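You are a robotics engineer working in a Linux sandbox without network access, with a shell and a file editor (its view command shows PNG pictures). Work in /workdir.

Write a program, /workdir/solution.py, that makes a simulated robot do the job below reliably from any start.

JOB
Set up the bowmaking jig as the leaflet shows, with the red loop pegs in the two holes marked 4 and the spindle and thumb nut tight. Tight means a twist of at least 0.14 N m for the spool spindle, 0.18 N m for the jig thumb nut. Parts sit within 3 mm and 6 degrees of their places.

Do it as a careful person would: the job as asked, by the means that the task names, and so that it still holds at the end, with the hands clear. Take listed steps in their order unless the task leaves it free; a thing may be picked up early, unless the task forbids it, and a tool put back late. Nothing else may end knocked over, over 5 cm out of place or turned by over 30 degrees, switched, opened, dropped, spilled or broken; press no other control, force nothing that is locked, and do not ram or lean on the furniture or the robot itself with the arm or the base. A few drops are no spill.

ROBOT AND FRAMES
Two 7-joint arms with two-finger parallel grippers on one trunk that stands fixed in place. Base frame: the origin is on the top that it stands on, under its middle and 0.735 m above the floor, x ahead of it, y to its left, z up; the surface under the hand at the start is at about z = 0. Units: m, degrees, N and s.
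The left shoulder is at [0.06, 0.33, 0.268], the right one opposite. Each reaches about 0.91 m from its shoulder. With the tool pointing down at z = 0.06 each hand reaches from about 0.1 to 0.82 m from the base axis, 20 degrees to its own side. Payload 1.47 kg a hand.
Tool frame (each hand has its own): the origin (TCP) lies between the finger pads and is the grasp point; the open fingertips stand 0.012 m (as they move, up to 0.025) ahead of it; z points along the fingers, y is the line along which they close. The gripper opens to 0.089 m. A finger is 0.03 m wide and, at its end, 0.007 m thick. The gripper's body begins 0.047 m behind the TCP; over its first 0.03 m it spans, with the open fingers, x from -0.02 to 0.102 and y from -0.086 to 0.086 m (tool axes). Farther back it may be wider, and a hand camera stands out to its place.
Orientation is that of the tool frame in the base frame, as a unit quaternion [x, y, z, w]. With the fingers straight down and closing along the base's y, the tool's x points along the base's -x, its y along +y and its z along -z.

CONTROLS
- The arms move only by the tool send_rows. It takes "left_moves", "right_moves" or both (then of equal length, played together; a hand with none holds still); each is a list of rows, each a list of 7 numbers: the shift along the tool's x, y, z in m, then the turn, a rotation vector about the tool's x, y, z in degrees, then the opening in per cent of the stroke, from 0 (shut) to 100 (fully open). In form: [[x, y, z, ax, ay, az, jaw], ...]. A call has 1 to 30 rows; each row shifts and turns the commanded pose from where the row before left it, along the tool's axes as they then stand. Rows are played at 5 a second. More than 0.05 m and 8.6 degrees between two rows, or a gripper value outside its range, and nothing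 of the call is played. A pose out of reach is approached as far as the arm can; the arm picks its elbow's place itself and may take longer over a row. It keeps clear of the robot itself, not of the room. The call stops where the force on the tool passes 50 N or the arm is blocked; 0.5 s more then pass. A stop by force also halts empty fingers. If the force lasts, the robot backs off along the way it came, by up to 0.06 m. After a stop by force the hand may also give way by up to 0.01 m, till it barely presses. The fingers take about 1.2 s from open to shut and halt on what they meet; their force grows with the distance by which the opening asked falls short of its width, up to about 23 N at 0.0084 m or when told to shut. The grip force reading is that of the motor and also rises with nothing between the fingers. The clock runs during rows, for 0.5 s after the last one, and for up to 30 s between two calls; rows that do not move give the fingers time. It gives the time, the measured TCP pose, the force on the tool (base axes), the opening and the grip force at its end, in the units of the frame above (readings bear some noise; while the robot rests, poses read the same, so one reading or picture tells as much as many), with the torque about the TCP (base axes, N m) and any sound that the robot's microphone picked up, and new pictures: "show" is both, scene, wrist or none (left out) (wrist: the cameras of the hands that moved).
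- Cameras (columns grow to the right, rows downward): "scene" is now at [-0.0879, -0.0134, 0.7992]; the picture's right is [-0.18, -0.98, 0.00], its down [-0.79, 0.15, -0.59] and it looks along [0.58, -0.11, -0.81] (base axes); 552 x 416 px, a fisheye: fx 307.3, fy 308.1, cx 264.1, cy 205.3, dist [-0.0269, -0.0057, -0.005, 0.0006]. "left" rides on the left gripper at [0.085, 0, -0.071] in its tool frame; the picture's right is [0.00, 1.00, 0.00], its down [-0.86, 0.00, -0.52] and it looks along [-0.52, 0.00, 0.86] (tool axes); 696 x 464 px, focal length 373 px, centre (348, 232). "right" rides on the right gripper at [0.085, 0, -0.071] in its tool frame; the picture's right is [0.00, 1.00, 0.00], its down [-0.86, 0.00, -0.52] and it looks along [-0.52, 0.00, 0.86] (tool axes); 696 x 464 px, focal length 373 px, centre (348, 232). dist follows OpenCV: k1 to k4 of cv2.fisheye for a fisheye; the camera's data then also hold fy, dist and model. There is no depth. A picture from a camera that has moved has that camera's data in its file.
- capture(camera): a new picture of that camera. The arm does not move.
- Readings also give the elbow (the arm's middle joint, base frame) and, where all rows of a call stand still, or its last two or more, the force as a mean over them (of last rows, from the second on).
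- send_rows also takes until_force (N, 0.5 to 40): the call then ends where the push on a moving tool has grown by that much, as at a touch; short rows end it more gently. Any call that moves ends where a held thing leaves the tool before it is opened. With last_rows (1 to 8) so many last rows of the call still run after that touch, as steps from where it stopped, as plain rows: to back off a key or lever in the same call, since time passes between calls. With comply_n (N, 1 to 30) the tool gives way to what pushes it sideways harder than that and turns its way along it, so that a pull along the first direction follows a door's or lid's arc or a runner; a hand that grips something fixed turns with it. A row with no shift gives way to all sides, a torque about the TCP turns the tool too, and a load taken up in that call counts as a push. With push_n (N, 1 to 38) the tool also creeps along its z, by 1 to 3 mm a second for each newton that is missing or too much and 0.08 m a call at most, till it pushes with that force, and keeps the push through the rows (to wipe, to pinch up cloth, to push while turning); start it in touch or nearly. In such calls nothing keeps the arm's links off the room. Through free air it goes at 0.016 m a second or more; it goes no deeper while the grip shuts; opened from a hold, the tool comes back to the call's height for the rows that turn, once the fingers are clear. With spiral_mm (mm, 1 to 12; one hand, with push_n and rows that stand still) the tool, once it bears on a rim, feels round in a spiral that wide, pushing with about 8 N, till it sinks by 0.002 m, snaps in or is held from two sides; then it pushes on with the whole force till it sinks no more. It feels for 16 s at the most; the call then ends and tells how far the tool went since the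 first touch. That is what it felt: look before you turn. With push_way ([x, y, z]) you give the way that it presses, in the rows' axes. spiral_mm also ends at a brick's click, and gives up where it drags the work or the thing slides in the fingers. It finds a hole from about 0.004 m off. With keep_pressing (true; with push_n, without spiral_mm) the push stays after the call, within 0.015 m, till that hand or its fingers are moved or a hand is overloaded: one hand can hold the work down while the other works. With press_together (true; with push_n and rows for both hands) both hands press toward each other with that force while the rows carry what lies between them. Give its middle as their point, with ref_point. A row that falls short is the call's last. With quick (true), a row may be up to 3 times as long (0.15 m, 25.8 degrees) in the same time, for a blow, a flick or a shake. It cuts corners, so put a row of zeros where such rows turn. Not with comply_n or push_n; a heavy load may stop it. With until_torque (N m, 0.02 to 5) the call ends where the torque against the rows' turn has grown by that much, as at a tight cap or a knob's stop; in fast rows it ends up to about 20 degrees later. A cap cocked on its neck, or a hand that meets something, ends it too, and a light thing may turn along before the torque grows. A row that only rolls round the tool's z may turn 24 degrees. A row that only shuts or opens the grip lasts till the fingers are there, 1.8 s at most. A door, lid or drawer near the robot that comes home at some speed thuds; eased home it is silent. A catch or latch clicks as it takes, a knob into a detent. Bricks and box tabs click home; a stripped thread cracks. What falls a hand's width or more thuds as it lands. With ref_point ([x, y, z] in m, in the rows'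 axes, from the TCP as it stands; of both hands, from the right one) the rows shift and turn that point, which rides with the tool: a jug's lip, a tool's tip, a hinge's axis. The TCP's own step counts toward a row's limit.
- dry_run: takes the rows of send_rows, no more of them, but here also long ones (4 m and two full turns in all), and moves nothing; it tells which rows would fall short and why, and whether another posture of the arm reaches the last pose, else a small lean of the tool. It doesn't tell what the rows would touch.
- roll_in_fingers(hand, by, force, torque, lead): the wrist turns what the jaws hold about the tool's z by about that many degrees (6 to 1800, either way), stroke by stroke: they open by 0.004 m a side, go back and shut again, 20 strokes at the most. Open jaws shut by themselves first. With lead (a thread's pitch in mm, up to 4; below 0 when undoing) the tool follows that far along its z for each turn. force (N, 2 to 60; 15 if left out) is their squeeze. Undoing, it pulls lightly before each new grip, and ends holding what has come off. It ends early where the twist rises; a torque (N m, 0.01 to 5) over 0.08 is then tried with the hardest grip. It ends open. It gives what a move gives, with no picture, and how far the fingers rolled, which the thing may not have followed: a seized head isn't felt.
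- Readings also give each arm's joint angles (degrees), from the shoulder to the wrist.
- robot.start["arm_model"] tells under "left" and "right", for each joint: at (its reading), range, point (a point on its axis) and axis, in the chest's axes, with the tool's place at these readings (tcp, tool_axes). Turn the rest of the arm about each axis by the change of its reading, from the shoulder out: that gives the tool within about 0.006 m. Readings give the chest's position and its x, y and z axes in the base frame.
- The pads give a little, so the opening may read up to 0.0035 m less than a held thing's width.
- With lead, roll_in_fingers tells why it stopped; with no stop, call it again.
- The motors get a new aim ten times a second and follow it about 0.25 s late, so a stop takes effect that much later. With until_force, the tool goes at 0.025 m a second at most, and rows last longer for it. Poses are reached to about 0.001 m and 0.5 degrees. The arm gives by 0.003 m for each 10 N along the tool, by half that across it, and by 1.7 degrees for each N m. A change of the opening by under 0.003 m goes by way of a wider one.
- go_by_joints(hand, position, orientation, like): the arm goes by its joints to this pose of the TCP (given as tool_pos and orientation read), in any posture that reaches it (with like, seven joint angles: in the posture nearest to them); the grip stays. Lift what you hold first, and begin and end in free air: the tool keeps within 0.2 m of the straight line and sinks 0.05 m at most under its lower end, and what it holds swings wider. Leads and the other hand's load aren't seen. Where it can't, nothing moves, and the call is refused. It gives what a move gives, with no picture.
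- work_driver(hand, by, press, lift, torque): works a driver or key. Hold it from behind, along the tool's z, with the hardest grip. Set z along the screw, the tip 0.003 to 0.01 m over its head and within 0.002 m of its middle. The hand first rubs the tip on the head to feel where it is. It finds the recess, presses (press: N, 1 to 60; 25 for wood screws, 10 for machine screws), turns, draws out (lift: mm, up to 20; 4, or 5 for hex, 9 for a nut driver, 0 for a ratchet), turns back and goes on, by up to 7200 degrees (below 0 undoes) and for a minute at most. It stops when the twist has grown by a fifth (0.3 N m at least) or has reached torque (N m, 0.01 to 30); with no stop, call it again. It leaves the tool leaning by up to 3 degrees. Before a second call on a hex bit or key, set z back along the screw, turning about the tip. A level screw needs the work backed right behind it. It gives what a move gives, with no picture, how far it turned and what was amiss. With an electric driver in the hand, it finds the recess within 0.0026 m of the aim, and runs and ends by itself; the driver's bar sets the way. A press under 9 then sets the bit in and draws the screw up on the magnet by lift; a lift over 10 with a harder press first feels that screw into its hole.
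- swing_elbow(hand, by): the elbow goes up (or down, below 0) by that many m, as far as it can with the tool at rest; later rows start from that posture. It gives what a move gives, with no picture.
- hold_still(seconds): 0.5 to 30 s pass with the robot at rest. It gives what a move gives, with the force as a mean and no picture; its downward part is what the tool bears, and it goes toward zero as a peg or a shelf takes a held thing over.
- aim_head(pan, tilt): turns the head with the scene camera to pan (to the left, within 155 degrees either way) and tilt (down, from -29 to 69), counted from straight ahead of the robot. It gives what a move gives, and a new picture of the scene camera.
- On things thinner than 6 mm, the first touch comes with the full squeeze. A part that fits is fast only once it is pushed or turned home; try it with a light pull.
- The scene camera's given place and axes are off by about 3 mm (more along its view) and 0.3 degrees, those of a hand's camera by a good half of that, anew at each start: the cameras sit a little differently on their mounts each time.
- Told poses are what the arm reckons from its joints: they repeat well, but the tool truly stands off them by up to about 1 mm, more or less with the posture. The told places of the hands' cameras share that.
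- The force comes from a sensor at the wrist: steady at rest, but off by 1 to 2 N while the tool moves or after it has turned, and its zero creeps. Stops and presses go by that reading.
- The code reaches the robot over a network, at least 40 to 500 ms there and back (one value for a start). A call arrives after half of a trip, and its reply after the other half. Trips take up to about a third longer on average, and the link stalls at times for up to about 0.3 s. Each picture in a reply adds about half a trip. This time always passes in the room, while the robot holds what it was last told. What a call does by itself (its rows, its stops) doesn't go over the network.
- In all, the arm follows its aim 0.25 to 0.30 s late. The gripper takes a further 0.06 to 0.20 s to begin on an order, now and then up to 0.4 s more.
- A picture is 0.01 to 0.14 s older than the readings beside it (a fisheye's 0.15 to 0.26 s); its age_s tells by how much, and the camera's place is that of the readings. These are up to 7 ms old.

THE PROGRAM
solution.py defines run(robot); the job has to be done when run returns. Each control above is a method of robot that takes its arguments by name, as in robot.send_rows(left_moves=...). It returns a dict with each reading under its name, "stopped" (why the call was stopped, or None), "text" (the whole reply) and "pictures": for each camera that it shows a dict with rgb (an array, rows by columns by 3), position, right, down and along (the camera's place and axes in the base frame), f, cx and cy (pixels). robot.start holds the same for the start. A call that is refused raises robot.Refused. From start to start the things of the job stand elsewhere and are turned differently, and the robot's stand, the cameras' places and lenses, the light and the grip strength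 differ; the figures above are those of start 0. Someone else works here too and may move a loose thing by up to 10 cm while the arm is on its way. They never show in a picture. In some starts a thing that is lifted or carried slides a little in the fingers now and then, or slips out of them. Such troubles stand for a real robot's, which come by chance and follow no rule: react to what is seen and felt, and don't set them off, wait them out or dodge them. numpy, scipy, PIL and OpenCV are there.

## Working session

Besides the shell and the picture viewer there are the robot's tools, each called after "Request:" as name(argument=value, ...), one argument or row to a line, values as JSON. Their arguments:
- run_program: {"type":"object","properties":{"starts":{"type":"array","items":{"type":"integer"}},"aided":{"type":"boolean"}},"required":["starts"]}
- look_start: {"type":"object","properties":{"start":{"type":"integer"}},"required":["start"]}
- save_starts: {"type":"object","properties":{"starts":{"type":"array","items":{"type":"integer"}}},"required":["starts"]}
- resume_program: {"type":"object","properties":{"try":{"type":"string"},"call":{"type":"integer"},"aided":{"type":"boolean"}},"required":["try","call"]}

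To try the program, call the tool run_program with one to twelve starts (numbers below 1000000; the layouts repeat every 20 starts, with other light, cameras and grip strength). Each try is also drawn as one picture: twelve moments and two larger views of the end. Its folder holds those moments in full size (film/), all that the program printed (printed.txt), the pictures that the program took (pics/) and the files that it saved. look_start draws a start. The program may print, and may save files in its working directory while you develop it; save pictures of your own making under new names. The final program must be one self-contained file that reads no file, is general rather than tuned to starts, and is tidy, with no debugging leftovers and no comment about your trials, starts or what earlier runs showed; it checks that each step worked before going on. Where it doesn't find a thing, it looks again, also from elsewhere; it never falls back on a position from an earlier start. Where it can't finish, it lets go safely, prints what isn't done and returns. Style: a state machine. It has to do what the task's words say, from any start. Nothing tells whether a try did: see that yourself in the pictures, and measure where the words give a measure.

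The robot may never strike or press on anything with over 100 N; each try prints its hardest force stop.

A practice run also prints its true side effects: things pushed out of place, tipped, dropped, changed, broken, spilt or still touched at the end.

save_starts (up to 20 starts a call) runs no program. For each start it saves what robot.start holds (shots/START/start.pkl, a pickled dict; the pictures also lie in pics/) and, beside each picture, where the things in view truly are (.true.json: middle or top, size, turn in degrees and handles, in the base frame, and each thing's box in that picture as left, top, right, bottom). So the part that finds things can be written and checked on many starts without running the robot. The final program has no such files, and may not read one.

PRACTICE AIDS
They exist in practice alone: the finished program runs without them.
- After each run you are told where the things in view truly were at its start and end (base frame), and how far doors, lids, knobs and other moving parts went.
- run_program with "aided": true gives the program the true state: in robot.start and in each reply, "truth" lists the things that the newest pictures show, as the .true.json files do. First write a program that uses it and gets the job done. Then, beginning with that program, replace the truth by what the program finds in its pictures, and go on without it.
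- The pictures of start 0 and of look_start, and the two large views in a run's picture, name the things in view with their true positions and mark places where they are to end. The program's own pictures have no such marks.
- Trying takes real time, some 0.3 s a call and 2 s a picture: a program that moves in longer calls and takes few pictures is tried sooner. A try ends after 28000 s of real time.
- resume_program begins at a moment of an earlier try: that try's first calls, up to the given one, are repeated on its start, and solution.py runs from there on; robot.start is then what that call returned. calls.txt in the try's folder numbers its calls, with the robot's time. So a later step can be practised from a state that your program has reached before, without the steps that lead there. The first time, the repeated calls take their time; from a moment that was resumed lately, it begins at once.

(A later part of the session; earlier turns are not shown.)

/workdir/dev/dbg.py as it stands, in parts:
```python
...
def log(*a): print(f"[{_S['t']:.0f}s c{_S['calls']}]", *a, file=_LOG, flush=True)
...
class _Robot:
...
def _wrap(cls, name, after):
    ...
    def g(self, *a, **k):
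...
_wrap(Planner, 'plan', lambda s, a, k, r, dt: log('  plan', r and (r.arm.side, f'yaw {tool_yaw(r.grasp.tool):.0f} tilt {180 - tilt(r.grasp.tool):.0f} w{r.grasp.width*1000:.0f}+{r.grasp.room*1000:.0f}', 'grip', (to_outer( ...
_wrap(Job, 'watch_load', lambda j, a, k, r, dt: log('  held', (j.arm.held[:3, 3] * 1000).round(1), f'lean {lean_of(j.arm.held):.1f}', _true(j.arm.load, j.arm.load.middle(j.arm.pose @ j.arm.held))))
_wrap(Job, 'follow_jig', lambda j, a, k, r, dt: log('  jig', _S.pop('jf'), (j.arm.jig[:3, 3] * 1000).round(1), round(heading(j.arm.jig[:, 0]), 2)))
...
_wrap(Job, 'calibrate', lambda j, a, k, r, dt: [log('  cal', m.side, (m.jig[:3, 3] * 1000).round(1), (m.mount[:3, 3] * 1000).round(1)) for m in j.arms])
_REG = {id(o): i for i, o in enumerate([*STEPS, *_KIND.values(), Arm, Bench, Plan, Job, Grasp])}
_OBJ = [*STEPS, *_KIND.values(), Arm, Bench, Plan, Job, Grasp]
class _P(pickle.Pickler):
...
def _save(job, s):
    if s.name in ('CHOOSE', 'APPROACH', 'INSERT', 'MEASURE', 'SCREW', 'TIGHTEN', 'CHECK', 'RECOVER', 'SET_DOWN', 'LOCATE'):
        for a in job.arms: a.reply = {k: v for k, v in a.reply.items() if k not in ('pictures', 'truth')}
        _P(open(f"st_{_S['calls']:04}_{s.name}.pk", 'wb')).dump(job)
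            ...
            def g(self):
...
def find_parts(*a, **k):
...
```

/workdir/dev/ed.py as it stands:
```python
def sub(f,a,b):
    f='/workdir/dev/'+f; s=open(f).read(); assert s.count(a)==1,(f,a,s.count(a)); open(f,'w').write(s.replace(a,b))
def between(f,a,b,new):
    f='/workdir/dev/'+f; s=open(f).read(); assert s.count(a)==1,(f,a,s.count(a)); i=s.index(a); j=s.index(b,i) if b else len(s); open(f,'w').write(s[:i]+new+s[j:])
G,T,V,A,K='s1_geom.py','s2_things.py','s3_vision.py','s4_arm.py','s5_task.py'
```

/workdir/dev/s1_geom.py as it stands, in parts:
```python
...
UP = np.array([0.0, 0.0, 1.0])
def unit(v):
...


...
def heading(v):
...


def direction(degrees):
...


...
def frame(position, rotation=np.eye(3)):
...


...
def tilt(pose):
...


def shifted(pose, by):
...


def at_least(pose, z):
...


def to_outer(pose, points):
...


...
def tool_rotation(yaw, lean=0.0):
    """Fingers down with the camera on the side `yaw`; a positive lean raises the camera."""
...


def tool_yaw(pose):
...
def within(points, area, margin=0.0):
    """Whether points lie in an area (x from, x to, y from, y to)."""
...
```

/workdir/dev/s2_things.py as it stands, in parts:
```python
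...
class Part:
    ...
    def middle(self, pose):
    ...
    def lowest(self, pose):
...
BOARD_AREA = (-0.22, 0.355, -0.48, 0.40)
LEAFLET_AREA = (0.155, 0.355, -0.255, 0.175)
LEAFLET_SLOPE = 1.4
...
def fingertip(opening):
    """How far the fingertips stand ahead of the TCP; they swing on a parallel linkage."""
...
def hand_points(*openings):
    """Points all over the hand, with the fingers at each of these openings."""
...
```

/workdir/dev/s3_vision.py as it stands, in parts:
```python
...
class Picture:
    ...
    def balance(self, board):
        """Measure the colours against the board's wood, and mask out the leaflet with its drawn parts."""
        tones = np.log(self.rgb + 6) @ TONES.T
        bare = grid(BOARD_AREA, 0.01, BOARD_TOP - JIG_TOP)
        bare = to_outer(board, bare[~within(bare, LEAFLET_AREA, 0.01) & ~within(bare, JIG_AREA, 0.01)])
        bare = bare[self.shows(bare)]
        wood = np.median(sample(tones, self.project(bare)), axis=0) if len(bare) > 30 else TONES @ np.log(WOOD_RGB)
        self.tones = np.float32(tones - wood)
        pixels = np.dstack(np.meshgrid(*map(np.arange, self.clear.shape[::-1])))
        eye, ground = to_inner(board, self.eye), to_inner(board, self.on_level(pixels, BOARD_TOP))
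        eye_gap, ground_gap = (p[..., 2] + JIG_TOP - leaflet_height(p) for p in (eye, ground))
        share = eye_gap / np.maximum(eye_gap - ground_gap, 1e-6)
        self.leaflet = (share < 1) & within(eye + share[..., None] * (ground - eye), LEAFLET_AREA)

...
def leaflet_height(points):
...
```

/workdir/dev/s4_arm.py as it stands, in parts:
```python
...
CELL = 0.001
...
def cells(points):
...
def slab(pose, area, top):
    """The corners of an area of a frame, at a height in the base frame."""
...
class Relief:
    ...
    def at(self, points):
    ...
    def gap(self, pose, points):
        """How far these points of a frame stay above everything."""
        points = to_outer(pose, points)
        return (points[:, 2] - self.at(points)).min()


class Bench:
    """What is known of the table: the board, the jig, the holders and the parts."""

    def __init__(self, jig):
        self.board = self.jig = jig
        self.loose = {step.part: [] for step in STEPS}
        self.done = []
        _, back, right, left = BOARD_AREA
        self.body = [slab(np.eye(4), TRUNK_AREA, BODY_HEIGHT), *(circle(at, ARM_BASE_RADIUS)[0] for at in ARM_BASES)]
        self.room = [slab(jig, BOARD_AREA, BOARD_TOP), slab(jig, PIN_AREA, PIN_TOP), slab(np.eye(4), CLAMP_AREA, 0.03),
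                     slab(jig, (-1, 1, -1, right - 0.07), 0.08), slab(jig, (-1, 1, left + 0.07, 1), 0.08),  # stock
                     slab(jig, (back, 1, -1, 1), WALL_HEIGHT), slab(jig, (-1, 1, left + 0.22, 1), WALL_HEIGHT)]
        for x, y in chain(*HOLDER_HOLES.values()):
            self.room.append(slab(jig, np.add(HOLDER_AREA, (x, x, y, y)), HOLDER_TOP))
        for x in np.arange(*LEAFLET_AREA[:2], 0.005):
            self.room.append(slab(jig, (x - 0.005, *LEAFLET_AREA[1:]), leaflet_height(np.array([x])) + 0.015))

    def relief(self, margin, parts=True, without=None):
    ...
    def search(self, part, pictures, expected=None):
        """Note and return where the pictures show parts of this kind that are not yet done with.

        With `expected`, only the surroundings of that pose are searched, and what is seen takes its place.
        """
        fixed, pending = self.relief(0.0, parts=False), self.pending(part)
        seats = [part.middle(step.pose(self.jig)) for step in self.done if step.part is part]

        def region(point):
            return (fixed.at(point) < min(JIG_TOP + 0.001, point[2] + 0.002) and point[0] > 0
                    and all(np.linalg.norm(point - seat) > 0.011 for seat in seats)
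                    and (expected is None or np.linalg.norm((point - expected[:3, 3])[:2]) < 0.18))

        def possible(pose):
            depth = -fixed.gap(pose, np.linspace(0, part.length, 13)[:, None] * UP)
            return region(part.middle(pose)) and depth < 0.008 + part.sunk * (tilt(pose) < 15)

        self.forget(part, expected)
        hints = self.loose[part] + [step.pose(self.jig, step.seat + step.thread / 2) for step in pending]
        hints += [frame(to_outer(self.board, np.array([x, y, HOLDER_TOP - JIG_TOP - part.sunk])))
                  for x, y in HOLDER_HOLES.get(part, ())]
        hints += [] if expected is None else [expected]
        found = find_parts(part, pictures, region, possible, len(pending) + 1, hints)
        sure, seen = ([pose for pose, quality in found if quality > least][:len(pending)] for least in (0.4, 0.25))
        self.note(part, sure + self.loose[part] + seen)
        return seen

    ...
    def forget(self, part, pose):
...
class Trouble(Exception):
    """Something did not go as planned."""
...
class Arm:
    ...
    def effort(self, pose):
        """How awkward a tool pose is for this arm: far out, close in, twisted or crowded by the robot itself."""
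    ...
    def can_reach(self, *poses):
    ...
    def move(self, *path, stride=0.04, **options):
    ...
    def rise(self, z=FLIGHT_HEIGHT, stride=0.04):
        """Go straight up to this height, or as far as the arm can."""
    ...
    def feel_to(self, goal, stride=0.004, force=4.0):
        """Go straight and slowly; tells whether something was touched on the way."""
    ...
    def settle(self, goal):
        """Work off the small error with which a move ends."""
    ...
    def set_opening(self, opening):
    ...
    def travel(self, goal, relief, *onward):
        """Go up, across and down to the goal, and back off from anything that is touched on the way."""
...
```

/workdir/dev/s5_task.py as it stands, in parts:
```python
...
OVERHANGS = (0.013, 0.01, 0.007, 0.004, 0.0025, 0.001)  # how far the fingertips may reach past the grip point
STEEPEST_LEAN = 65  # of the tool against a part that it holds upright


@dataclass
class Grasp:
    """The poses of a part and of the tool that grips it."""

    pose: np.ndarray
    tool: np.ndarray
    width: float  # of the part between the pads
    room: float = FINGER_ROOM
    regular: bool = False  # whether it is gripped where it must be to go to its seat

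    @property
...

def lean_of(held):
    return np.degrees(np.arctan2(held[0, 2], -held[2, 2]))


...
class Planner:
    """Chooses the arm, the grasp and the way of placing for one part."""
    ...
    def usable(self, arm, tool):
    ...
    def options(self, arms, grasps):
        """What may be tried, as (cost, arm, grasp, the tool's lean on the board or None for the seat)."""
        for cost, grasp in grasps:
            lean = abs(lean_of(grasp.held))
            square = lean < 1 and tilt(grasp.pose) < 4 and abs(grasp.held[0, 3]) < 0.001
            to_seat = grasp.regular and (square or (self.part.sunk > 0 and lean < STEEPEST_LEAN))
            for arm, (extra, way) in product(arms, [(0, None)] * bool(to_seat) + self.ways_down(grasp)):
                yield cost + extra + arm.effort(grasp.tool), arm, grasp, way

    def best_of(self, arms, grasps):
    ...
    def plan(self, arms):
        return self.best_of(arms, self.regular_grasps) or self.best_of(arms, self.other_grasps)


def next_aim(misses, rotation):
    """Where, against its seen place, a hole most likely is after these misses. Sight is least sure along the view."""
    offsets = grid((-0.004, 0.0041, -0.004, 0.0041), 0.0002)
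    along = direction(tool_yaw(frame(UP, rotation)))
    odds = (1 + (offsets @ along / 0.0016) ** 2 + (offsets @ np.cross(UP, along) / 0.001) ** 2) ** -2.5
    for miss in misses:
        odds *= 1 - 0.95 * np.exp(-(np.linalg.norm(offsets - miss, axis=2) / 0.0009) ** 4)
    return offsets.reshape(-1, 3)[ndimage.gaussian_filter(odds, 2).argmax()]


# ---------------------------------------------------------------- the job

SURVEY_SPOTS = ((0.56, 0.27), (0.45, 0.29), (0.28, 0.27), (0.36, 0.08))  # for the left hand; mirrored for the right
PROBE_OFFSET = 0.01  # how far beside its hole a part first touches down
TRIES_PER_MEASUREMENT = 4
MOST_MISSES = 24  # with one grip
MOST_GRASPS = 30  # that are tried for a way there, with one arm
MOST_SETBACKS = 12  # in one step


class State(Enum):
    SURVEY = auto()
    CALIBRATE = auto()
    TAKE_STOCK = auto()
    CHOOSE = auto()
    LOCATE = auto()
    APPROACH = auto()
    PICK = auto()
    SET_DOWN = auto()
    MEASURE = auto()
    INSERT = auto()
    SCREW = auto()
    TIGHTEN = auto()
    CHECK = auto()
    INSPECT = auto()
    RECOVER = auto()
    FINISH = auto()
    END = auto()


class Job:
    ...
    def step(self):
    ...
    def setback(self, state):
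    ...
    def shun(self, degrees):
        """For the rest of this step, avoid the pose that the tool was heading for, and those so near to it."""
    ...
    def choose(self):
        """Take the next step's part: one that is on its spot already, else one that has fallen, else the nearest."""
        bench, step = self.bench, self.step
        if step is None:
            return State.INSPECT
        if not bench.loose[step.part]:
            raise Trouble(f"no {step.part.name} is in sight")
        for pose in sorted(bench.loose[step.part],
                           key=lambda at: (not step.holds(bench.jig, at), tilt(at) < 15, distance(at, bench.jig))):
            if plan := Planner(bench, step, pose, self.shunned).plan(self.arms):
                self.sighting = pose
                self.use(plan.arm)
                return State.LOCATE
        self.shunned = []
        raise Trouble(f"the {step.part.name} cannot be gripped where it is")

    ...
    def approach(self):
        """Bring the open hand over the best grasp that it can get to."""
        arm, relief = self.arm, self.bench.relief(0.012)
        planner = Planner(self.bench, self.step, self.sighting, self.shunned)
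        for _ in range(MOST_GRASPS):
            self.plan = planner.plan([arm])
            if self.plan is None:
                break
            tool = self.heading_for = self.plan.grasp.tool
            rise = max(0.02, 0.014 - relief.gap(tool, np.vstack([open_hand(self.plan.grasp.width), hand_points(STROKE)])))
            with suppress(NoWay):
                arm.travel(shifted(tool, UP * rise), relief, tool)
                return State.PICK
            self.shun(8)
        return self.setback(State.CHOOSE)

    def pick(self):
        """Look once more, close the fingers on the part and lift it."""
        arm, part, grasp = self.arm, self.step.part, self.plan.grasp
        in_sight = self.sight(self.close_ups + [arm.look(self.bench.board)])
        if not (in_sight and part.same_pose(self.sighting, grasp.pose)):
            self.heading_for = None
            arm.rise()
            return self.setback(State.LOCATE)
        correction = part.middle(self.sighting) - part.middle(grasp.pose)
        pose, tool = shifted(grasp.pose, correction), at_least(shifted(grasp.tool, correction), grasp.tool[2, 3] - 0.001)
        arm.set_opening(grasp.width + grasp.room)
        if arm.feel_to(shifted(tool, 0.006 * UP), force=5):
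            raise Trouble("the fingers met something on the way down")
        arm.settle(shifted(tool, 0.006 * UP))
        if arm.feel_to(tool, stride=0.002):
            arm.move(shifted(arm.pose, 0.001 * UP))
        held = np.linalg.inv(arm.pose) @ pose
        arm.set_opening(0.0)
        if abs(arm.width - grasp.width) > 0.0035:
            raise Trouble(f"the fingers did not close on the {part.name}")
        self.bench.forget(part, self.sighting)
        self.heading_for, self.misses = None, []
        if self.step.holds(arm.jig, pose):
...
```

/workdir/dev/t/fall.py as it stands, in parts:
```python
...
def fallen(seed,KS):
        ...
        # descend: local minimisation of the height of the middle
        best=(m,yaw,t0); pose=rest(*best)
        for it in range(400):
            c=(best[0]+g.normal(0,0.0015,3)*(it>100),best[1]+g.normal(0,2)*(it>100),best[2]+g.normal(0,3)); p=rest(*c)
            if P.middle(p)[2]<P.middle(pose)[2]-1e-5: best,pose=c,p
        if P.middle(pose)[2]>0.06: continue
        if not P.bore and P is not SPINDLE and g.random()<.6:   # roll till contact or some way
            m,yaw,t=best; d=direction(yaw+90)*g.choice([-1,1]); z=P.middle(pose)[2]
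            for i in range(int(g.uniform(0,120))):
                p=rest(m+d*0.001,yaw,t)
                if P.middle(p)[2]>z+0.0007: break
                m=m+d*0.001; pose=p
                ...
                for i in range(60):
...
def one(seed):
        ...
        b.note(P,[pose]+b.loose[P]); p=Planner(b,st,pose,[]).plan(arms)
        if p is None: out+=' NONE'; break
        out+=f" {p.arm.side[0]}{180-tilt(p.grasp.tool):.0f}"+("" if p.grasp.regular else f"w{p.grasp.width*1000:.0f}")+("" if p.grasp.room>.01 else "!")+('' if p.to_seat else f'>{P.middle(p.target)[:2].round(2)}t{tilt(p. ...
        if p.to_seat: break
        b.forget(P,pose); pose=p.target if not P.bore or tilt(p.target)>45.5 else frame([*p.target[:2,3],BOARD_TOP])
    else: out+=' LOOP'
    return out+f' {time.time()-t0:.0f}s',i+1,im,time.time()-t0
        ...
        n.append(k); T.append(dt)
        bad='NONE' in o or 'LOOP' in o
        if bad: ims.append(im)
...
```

View /tmp/m.png

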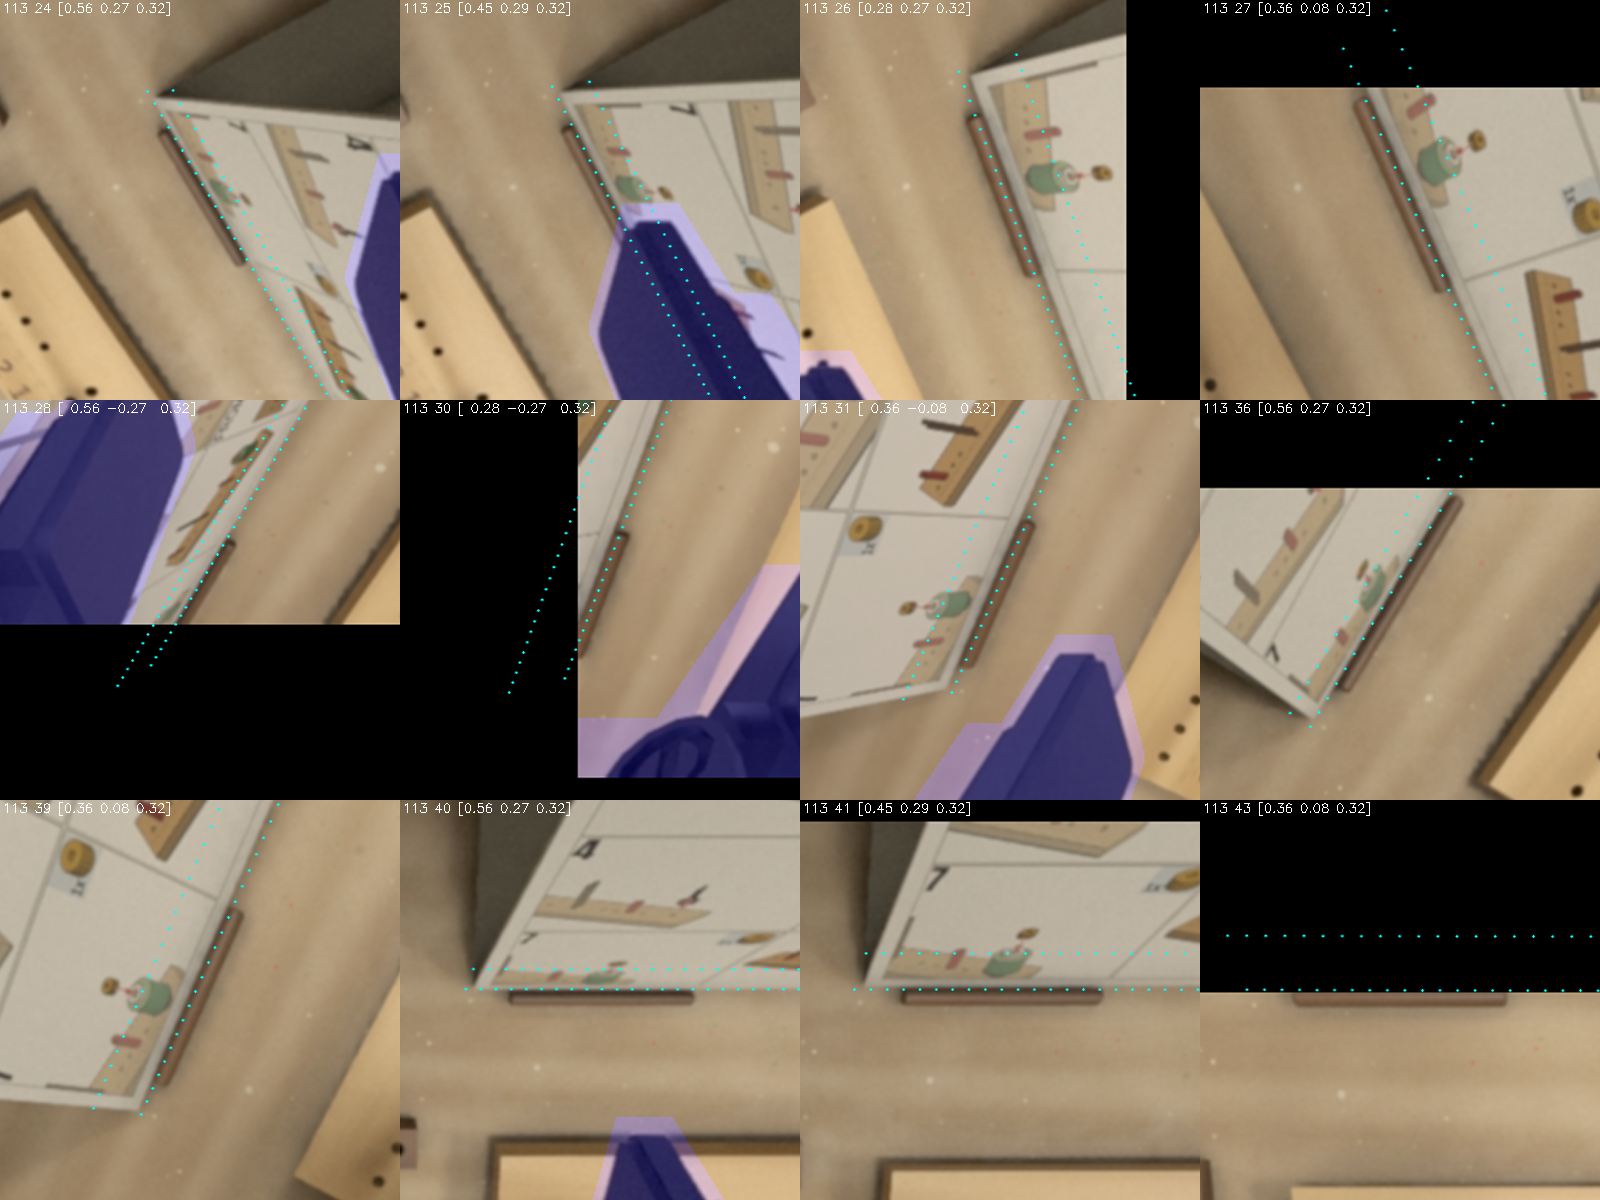

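```bash
cd /workdir; grep -h "  held" runs/022_*/log.txt | awk '{for(i=1;i<=NF;i++) if($i=="lean") print int($(i+1)/5+100.5)*5-500}' | sort -n | uniq -c; grep -h "  held" runs/022_*/log.txt | grep -v "lean -\?[0-4]\.[0-9] " | cut -c1-110; cd dev; python3 - <<'EOF'
from ed import *
sub(T,"LEAFLET_AREA = (0.155, 0.355, -0.255, 0.175)","LEAFLET_AREA = (0.157, 0.355, -0.253, 0.173)")
sub(V,"within(eye + share[..., None] * (ground - eye), LEAFLET_AREA)","within(eye + share[..., None] * (ground - eye), LEAFLET_AREA, -0.005)")
sub(A,'''        for x in np.arange(*LEAFLET_AREA[:2], 0.005):
            self.room.append(slab(jig, (x - 0.005, *LEAFLET_AREA[1:]), leaflet_height(np.array([x])) + 0.015))
''','''        for x in np.arange(*LEAFLET_AREA[:2], 0.002):
            berth = min(0.02, x + 0.003 - LEAFLET_AREA[0])
            self.room.append(slab(jig, (x, *LEAFLET_AREA[1:]), leaflet_height(np.array([x])) + berth))
''')
sub(A,'''        self.forget(part, expected)
''','''        def rested(pose):
            lift = fixed.at(part.middle(pose)) - part.lowest(pose)
            level = tilt(pose) < 1 or abs(tilt(pose) - part.lying) < 3
            return shifted(pose, UP * lift) if level and abs(lift) < 0.003 else pose

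        self.forget(part, expected)
''')
sub(A,'''        found = find_parts(part, pictures, region, possible, len(pending) + 1, hints)
''','''        found = [(rested(pose), quality)
                 for pose, quality in find_parts(part, pictures, region, possible, len(pending) + 1, hints)]
''')
sub(A,'''        return (points[:, 2] - self.at(points)).min()
''','''        return (points[:, 2] - self.at(points)).min()

    def level_room(self, z):
        """For each cell, how far the ground stays at this height all round."""
        return CELL * cv2.distanceTransform(np.uint8(abs(self.heights - z) < 0.004), cv2.DIST_L2, 3)
''')
sub(K,'''STEEPEST_LEAN = 65  # of the tool against a part that it holds upright
''','''STEEPEST_LEAN = 65  # of the tool against a part that it holds upright
LEAN_AT_SEAT = 50  # with more, the camera does not see the jig's holes
''')
sub(K,"(self.part.sunk > 0 and lean < STEEPEST_LEAN)","(self.part.sunk > 0 and lean < LEAN_AT_SEAT)")
sub(K,'''def lean_of(held):''','''@dataclass
class Push:
    """How the shut fingers are to push a part out of a place where it cannot be gripped."""

    arm: Arm
    start: np.ndarray  # of the tool
    shift: np.ndarray


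def lean_of(held):''')
sub(K,'''        return self.best_of(arms, self.regular_grasps) or self.best_of(arms, self.other_grasps)
''','''        return self.best_of(arms, self.regular_grasps) or self.best_of(arms, self.other_grasps)

    def pushes(self):
        """Straight and slanting pushes on a rod's ends or a ring's rim, as (room gained, tool pose, shift)."""
        skin, floor, tip = to_outer(self.pose, self.part.skin), self.part.lowest(self.pose), fingertip(0.0)
        room = np.minimum(0.04, self.bare.level_room(floor))
        for way in range(0, 360, 30 if self.part.bore else 180):
            ahead = direction(heading(self.pose[:3, 2]) + way)
            depths = skin @ ahead
            rear = skin[depths < depths.min() + 0.0015].mean(0)
            for side, aside, slant, stroke in product((90, -90), (0, 0.007, -0.007, 0.013, -0.013), (0, 30, -30),
                                                      (0.03, 0.06, 0.09)):
                rotation, shift = tool_rotation(heading(ahead) + side), stroke * direction(heading(ahead) + slant)
                tool = frame(rear - 0.016 * ahead - rotation @ [aside, 0, tip - 0.003], rotation)
                tool = at_least(tool, floor + tip + 0.002)
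                sweep = (shifted(tool, share * shift) for share in np.linspace(0, 1, 10))
                if all(self.tight.gap(pose, hand_points(0.0)) > 0.001 for pose in sweep):
                    body = rear + np.linspace(shift, (np.ptp(depths) + shift @ ahead) * ahead, 9) - 0.008 * ahead
                    yield room[tuple(cells(body).T)].mean() - 0.2 * abs(aside) - 0.02 * stroke, tool, shift

    def push(self, arms):
        options = [(arm.effort(tool) - 2000 * room, Push(arm, tool, shift))
                   for (room, tool, shift), arm in product(self.pushes(), arms)]
        return next((push for _, push in sorted(options, key=lambda option: option[0])
                     if self.usable(push.arm, push.start) and push.arm.can_reach(shifted(push.start, push.shift))), None)
''')
sub(K,'''    SET_DOWN = auto()
''','''    SET_DOWN = auto()
    NUDGE = auto()
''')
sub(K,'''            if plan := Planner(bench, step, pose, self.shunned).plan(self.arms):
''','''            planner = Planner(bench, step, pose, self.shunned)
            if plan := planner.plan(self.arms) or planner.push(self.arms):
''')
sub(K,'''            self.shun(8)
        return self.setback(State.CHOOSE)
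''','''            self.shun(8)
        return self.setback(State.CHOOSE) if planner.plan(self.arms) else State.NUDGE

    def nudge(self):
        """Push the part gently with the shut fingers to where there is more room round it."""
        arm, part, relief = self.arm, self.step.part, self.bench.relief(0.012)
        push = Planner(self.bench, self.step, self.sighting, self.shunned).push([arm])
        if push is None:
            return self.setback(State.CHOOSE)
        self.heading_for, end = push.start, shifted(push.start, push.shift)
        arm.set_opening(0.0)
        above = shifted(push.start, UP * max(0.02, 0.014 - relief.gap(push.start, hand_points(0.0))))
        arm.travel(above, relief, push.start, end)
        arm.settle(above)
        if arm.feel_to(push.start, stride=0.002):
            raise Trouble("the fingers met something on the way down")
        arm.feel_to(end, stride=0.002, force=3)
        moved = arm.pose[:3, 3] - push.start[:3, 3]
        arm.move(shifted(arm.pose, -0.003 * unit(push.shift)))
        arm.rise(stride=0.02)
        self.shun(8)
        self.bench.forget(part, self.sighting)
        self.sighting = shifted(self.sighting, 0.7 * moved * [1, 1, 0])
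        return self.setback(State.LOCATE)
''')
sub('dbg.py',"Plan, Job, Grasp])}","Plan, Job, Grasp, Push])}")
sub('dbg.py',"Plan, Job, Grasp]\n","Plan, Job, Grasp, Push]\n")
sub('dbg.py',"_wrap(Job, 'watch_load'","_wrap(Planner, 'push', lambda s, a, k, r, dt: log('  push', r and (r.arm.side, r.start[:3, 3].round(3), f'yaw {tool_yaw(r.start):.0f}', r.shift.round(3)), f'{dt:.1f}s'))\n_wrap(Job, 'watch_load'")
sub('dbg.py',"'SET_DOWN', 'LOCATE'):","'SET_DOWN', 'LOCATE', 'NUDGE'):")
sub('t/fall.py',"        if p is None: out+=' NONE'; break\n","""        if p is None:
            q=Planner(b,st,pose,[]).push(arms); out+=' NONE' if q is None else f' PUSH{q.shift[:2].round(2)}'
            if q: a=cells(q.start[:3,3])-c+130; e=a+np.int32(q.shift[:2]*1000); cv2.arrowedLine(im,(260-int(a[1]),260-int(a[0])),(260-int(e[1]),260-int(e[0])),(255,255,255),2)
            break
""")
sub('t/fall.py',"bad='NONE' in o or 'LOOP' in o","bad='NONE' in o or 'LOOP' in o or 'PUSH' in o")
sub('t/fall.py',"int(g.uniform(0,120))","int(g.uniform(0,250))")
EOF
export OMP_NUM_THREADS=1 OPENBLAS_NUM_THREADS=1; unset Q; timeout 400 python3 t/fall.py 012 0 180 2>&1 | tail -30;  timeout 100 python3 t/fall.py 567 108,118,119 2>&1 | tail
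```

```text
      1 -60
      6 -45
      9 -30
     28 0
      2 60
[523s c271]   held [34.1  0.1 99.4] lean -30.7 e-t [ 0.7 -0.8 -0. ] tilt 2
[606s c316]   held [34.7 -0.2 99.4] lean -31.0 e-t [ 2.1 -0.1  0.1] tilt 4
[660s c354]   held [ 34.   -0.3 100. ] lean -30.4 e-t [ 1.2 -0.9 -0.2] tilt 5
[747s c398]   held [ 32.7  -0.5 100.5] lean -29.8 e-t [ 0.7 -0.1 -0.3] tilt 4
[985s c521]   held [10.8 -0.9 58.2] lean -30.0 e-t [ 0.   0.3 -0.3] tilt 1
[1358s c721]   held [12.   0.2 59.5] lean -29.9 e-t [ 0.3 -0.8 -0.1] tilt 0
[319s c142]   held [-64.9   0.2  66.7] lean 60.2 e-t [ 0.8 -0.7  0.2] tilt 179
[802s c379]   held [19.6  0.1 53.2] lean -44.6 e-t [0.8 0.5 0.3] tilt 0
[636s c313]   held [50.3 -0.6 87.3] lean -44.1 e-t [-1.   0.7  0.3] tilt 180
[834s c418]   held [10.8 -1.1 55.4] lean -30.1 e-t [-0.2  1.4 -0.1] tilt 0
[1178s c596]   held [10.1 -0.8 56.4] lean -29.9 e-t [-0.8  0.7 -0.3] tilt 0
[327s c140]   held [75.8 -0.2 59.7] lean -60.0 e-t [0.8 0.6 0.1] tilt 180
[803s c362]   held [20.9 -0.4 53.6] lean -45.3 e-t [ 1.6 -0.7 -0.3] tilt 0
[1189s c540]   held [11.2 -0.1 59.2] lean -29.8 e-t [-0.5  0.5  0. ] tilt 0
[301s c142]   held [50.   0.4 88.5] lean -44.4 e-t [-1.4 -0.  -0.3] tilt 0
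[673s c329]   held [19.4  0.5 53.5] lean -44.1 e-t [-0.6  1.7 -0.2] tilt 0
[887s c438]   held [25.5 -0.4 48.6] lean -45.3 e-t [-1.3 -0.8 -0.1] tilt 1
[285s c143]   held [-65.3   0.3  68. ] lean 60.4 e-t [ 0.5  0.9 -0.1] tilt 179
40 L0 loop peg [-0.061 -0.069 -0.019] h-105 t90: PUSH[-0.02  0.06] 2s
67 L7 dowel [ 0.036  0.168 -0.022] h12 t90: PUSH[-0.02 -0.02] 3s
84 L4 dowel [ 0.062 -0.041 -0.022] h-95 t90: PUSH[0.05 0.07] 2s
101 L1 loop peg [-0.061 -0.056 -0.019] h106 t90: PUSH[-0.01 -0.06] 1s
135 L15 dowel [ 0.156  0.099 -0.011] h84 t79: PUSH[-0.04  0.08] 3s
171 L11 loop peg [-0.086  0.129 -0.019] h-68 t90: PUSH[0.01 0.06] 1s
178 L18 loop peg [-0.06  -0.029 -0.019] h100 t90: PUSH[-0.03 -0.08] 1s
[ 0 87 91  2] bad 7 of 180 time max 9 mean 1.6
108 L8 thumb nut [-0.035 -0.158  0.013] h-96 t90: PUSH[0.02 0.02] 1s
118 L18 thumb nut [ 0.021 -0.226  0.013] h-172 t90: PUSH[0.02 0.02] 1s
119 L19 thumb nut [ 0.036 -0.212  0.013] h-82 t90: PUSH[-0.01  0.09] 1s
[0 3] bad 3 of 3 time max 1 mean 0.9
```

```bash
cd /workdir/dev; wc -l s*.py; cat build.sh; cat s1_geom.py s2_things.py
```

```text
  122 s1_geom.py
  159 s2_things.py
  380 s3_vision.py
  369 s4_arm.py
  679 s5_task.py
 1709 total
#!/bin/bash
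# build.sh [final]
cd /workdir
cat dev/s1_geom.py dev/s2_things.py dev/s3_vision.py dev/s4_arm.py dev/s5_task.py > solution.py
[ "$1" = final ] || cat dev/dbg.py $1 >> solution.py
python3 -m py_compile solution.py
"""Set up the bowmaking jig: two dowels, two loop pegs, spindle, spool, washer and thumb nut.

All things are found with the hand cameras. Poses are 4 x 4 matrices in the base frame; units are m, degrees and N.
"""

from contextlib import suppress
from dataclasses import dataclass
from enum import Enum, auto
from functools import cached_property, lru_cache
from itertools import chain, combinations, product

import cv2
import numpy as np
from scipy import ndimage, optimize
from scipy.spatial.transform import Rotation

# ---------------------------------------------------------------- geometry

UP = np.array([0.0, 0.0, 1.0])


def unit(v):
    return v / np.maximum(np.linalg.norm(v, axis=-1, keepdims=True), 1e-12)


def wrap(degrees):
    return (degrees + 180.0) % 360.0 - 180.0


def heading(v):
    return np.degrees(np.arctan2(v[1], v[0]))


def direction(degrees):
    return np.array([np.cos(np.radians(degrees)), np.sin(np.radians(degrees)), 0.0])


def angle_between(a, b):
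    return np.degrees(np.arctan2(np.linalg.norm(np.cross(a, b)), np.dot(a, b)))


def turn(rotation_vector):
    return Rotation.from_rotvec(rotation_vector, degrees=True).as_matrix()


def swing(a, b):
    """The shortest rotation that takes direction a to direction b."""
    return turn(unit(np.cross(a, b)) * angle_between(a, b))


def frame(position, rotation=np.eye(3)):
    pose = np.eye(4)
    pose[:3, :3], pose[:3, 3] = rotation, position
    return pose


def from_step(step):
    """The pose made by a shift and a rotation vector."""
    return frame(step[:3], turn(step[3:]))


def step_between(a, b):
    """The shift and the rotation vector, in a's axes, that lead from pose a to pose b."""
    apart = np.linalg.inv(a) @ b
    return np.concatenate([apart[:3, 3], Rotation.from_matrix(apart[:3, :3]).as_rotvec(degrees=True)])


def distance(a, b):
    return np.linalg.norm(a[:3, 3] - b[:3, 3])


def alike(a, b, shift, degrees):
    return distance(a, b) < shift and np.linalg.norm(step_between(a, b)[3:]) < degrees


def tilt(pose):
    return angle_between(pose[:3, 2], UP)


def shifted(pose, by):
    return frame(pose[:3, 3] + by, pose[:3, :3])


def at_least(pose, z):
    return shifted(pose, UP * max(0.0, z - pose[2, 3]))


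def to_outer(pose, points):
    return points @ pose[:3, :3].T + pose[:3, 3]


def to_inner(pose, points):
    return (points - pose[:3, 3]) @ pose[:3, :3]


def tool_rotation(yaw, lean=0.0):
    """Fingers down with the camera on the side `yaw`; a positive lean raises the camera."""
    return turn(UP * yaw) @ np.diag([1.0, -1.0, -1.0]) @ turn([0, lean, 0])


def tool_yaw(pose):
    return heading(swing(pose[:3, 2], -UP) @ pose[:3, 0])


def within(points, area, margin=0.0):
    """Whether points lie in an area (x from, x to, y from, y to)."""
    x, y = points[..., 0], points[..., 1]
    return (x > area[0] - margin) & (x < area[1] + margin) & (y > area[2] - margin) & (y < area[3] + margin)


def grid(area, step, z=0.0):
    x, y = np.meshgrid(np.arange(area[0], area[1], step), np.arange(area[2], area[3], step), indexing="ij")
    return np.dstack([x, y, np.full_like(x, z)])


def circle(centre, radius, spacing=0.0015):
    """Points and tangents of a circle about the z direction."""
    angles = np.linspace(0, 2 * np.pi, max(16, int(2 * np.pi * radius / spacing)), endpoint=False)
    cos, sin = np.cos(angles), np.sin(angles)
    return centre + radius * np.column_stack([cos, sin, 0 * cos]), np.column_stack([-sin, cos, 0 * cos])


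# ---------------------------------------------------------------- the kit


@dataclass(frozen=True)
class Part:
    """A round part. Its frame has the origin at its foot and z along its axis."""

    name: str
    barrels: tuple  # (from, to, radius) of the cylinders that make up its shape
    coloured: int  # so many of the first barrels have the colour below
    colour: tuple  # ranges of warmth, tint and lightness, measured against the board's wood
    grip: float  # the height at which it is gripped
    width: float  # its width there
    bore: float = 0.0  # the radius of its through hole
    sunk: float = 0.0  # how deep it stands in its holder
    lying: float = 90.0  # its tilt when it lies on its side
    reversible: bool = True

    @property
    def length(self):
        return max(top for _, top, _ in self.barrels)

    @property
    def radius(self):
        return max(radius for _, _, radius in self.barrels)

    @cached_property
    def skin(self):
        """Points all over its barrels."""
        return np.vstack([circle(UP * z, radius, 0.004)[0] for low, high, radius in self.barrels
                          for z in np.linspace(low, high, int((high - low) / 0.003) + 2)])

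    def middle(self, pose):
        return to_outer(pose, UP * self.length / 2)

    def placed(self, middle, rotation):
        return frame(middle - rotation[:, 2] * self.length / 2, rotation)

    def reversed(self, pose):
        return pose @ from_step([0, 0, self.length, 0, 180, 0])

    def same_pose(self, a, b):
        crossing = np.linalg.norm(np.cross(a[:3, 2], b[:3, 2]))
        return np.linalg.norm(self.middle(a) - self.middle(b)) < 0.004 and crossing * self.length < 0.006

    def lowest(self, pose):
        rise, sideways = pose[2, 2], np.hypot(pose[0, 2], pose[1, 2])
        return pose[2, 3] + min(z * rise - radius * sideways for *ends, radius in self.barrels for z in ends)

    def rims(self, pose, start=0.0):
        """For each barrel, points round its two ends; what lies below `start` is left out."""
        return [to_outer(pose, np.vstack([circle(UP * max(z, start), radius, 0.005)[0] for z in ends]))
                for *ends, radius in self.barrels]


DOWEL = Part("dowel", ((0.001, 0.119, 0.005), (0.0, 0.12, 0.004)),
             1, ((-0.17, 0.35), (0.03, 0.2), (-9, -0.25)), grip=0.088, width=0.01, sunk=0.018)
PEG = Part("loop peg", ((0.016, 0.064, 0.008), (0.016, 0.066, 0.0062), (0.0015, 0.016, 0.004), (0.0, 0.016, 0.0028)),
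           2, ((0.0, 9), (0.35, 9), (-9, 9)), grip=0.044, width=0.016, sunk=0.016, reversible=False)
SPINDLE = Part("spindle", ((0.0005, 0.0135, 0.0156), (0.0, 0.063, 0.006), (0.0, 0.075, 0.003)),
               2, ((-0.6, -0.11), (-0.06, 0.11), (-9, -0.2)), grip=0.042, width=0.012, lying=101.5, reversible=False)
SPOOL = Part("spool", ((0.0, 0.002, 0.028), (0.04, 0.042, 0.028), (0.0, 0.042, 0.0265)),
             3, ((-0.5, 0.15), (-9, -0.29), (-9, 9)), grip=0.026, width=0.056, bore=0.0065)
WASHER = Part("washer", ((0.0, 0.009, 0.0168),),
              1, ((-0.5, -0.095), (-0.08, 0.06), (-0.5, 9)), grip=0.0045, width=0.0335, bore=0.0066)
NUT = Part("thumb nut", ((0.0, 0.012, 0.0127),),
           1, ((0.24, 9), (-0.6, -0.11), (-9, 9)), grip=0.006, width=0.0255, bore=0.0036)

# The jig's frame has its origin on the jig's top at the zero mark; the numerals lie toward -x.
INCH = 0.0254
BOARD_TOP, PIN_TOP, HOLDER_TOP, JIG_TOP = 0.009, 0.015, 0.03, 0.036
JIG_HOLES = np.array([[side * 0.009, 0.0, 0.00525] for side in (1, -1)]
                     + [[0.0, mark * INCH, 0.00425] for mark in (-5, -4, -3, -2, 2, 3, 4, 5)])  # x, y, radius
STUD = (0.0, -0.185)
THREAD_PITCH_MM = 1.0
NUMERALS_AREA = (-0.041, -0.029, -0.135, 0.135)
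JIG_AREA = (-0.048, 0.048, -0.23, 0.15)
HOLDER_HOLES = {DOWEL: ((0.0505, 0.22), (0.0505, 0.28)), PEG: ((-0.1195, 0.09), (-0.1195, 0.15))}
HOLDER_AREA = (-0.016, 0.016, -0.03, 0.03)  # round each of its holes
PIN_AREA = (-0.135, -0.124, -0.106, -0.095)  # a short wooden pin stands in the board
BOARD_AREA = (-0.22, 0.355, -0.48, 0.40)
LEAFLET_AREA = (0.157, 0.355, -0.253, 0.173)
LEAFLET_SLOPE = 1.4


@dataclass(frozen=True)
class Step:
    """One step of the leaflet. Heights are those of the part's foot over the jig's top."""

    name: str
    part: Part
    spot: tuple  # on the jig
    entry: float  # where the part would stop if it missed its hole
    seat: float  # where it ends
    thread: float = 0.0  # the way down to the seat that is screwed
    twist: float = 0.0  # what counts as tight, in N m

    def pose(self, jig, height=None):
        return frame(to_outer(jig, np.array([*self.spot, self.seat if height is None else height])))

    def holds(self, jig, pose):
        """Whether a part at this pose is on its seat or, if it is screwed, somewhere on its thread."""
        off = pose[:3, 3] - self.pose(jig, self.seat + self.thread / 2)[:3, 3]
        return np.hypot(*off[:2]) < 0.004 and abs(off[2]) < self.thread / 2 + 0.0025 and tilt(pose) < 8


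STEPS = (
    Step("first dowel in its centre hole", DOWEL, (-0.009, 0.0), 0.0, -0.018),
    Step("second dowel in its centre hole", DOWEL, (0.009, 0.0), 0.0, -0.018),
    Step("first loop peg in a hole marked 4", PEG, (0.0, -4 * INCH), 0.0, -0.016),
    Step("second loop peg in a hole marked 4", PEG, (0.0, 4 * INCH), 0.0, -0.016),
    Step("spindle tight on the stud", SPINDLE, STUD, 0.009, 0.0, thread=0.006, twist=0.14),
    Step("spool on the spindle", SPOOL, STUD, 0.075, 0.014),
    Step("washer on the spool", WASHER, STUD, 0.075, 0.056),
    Step("thumb nut tight on the spindle", NUT, STUD, 0.075, 0.065, thread=0.006, twist=0.18),
)

# ---------------------------------------------------------------- the hand, in its tool frame

STROKE = 0.089
PALM = 0.046  # behind the TCP
CAMERA = frame([0.085, 0.0, -0.071], turn([0, -31.3, 0]) @ turn([0, 0, 90]))
HAND_BLOCKS = (  # x, y and z ranges of the links, the camera, the body and the wrist
    ((-0.02, 0.02), (-0.075, 0.075), (-0.077, -PALM)),
    ((0.02, 0.102), (-0.05, 0.05), (-0.12, -0.047)),
    ((-0.04, 0.04), (-0.06, 0.06), (-0.16, -0.077)),
    ((-0.05, 0.05), (-0.05, 0.05), (-0.26, -0.16)),
)
WRIST = np.array([0.0, 0.0, -0.25])
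WRIST_RINGS = ((-0.225, 0.08), (-0.235, 0.105), (-0.25, 0.117), (-0.27, 0.121), (-0.29, 0.117))  # z and radius


def fingertip(opening):
    """How far the fingertips stand ahead of the TCP; they swing on a parallel linkage."""
    return np.sqrt(0.055 ** 2 - ((opening - 0.018) / 2) ** 2) - 0.03


def finger_blocks(opening):
    """The x, y and z ranges of the blocks that make up both fingers."""
    inner, tip = opening / 2, fingertip(opening)
    pieces = ((0.015, 0.008, 0.0, 0.02), (0.015, 0.013, 0.02, 0.045), (0.018, 0.03, 0.045, 0.065))
    return [((-half, half), sorted([side * inner, side * (inner + thick)]), (tip - far, tip - near))
            for side in (1, -1) for half, thick, near, far in pieces]


def surface(block, step):
    axes = [np.linspace(low, high, int((high - low) / step) + 2) for low, high in block]
    points = np.array(np.meshgrid(*axes)).reshape(3, -1).T
    return points[((points == points.min(0)) | (points == points.max(0))).any(1)]


@lru_cache(maxsize=None)
def hand_points(*openings):
    """Points all over the hand, with the fingers at each of these openings."""
    fingers = [surface(block, 0.005) for opening in openings for block in finger_blocks(opening)]
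    wrist = [circle(UP * z, radius, 0.012)[0] for z, radius in WRIST_RINGS]
    return np.vstack(fingers + [surface(block, 0.009) for block in HAND_BLOCKS] + wrist)
```

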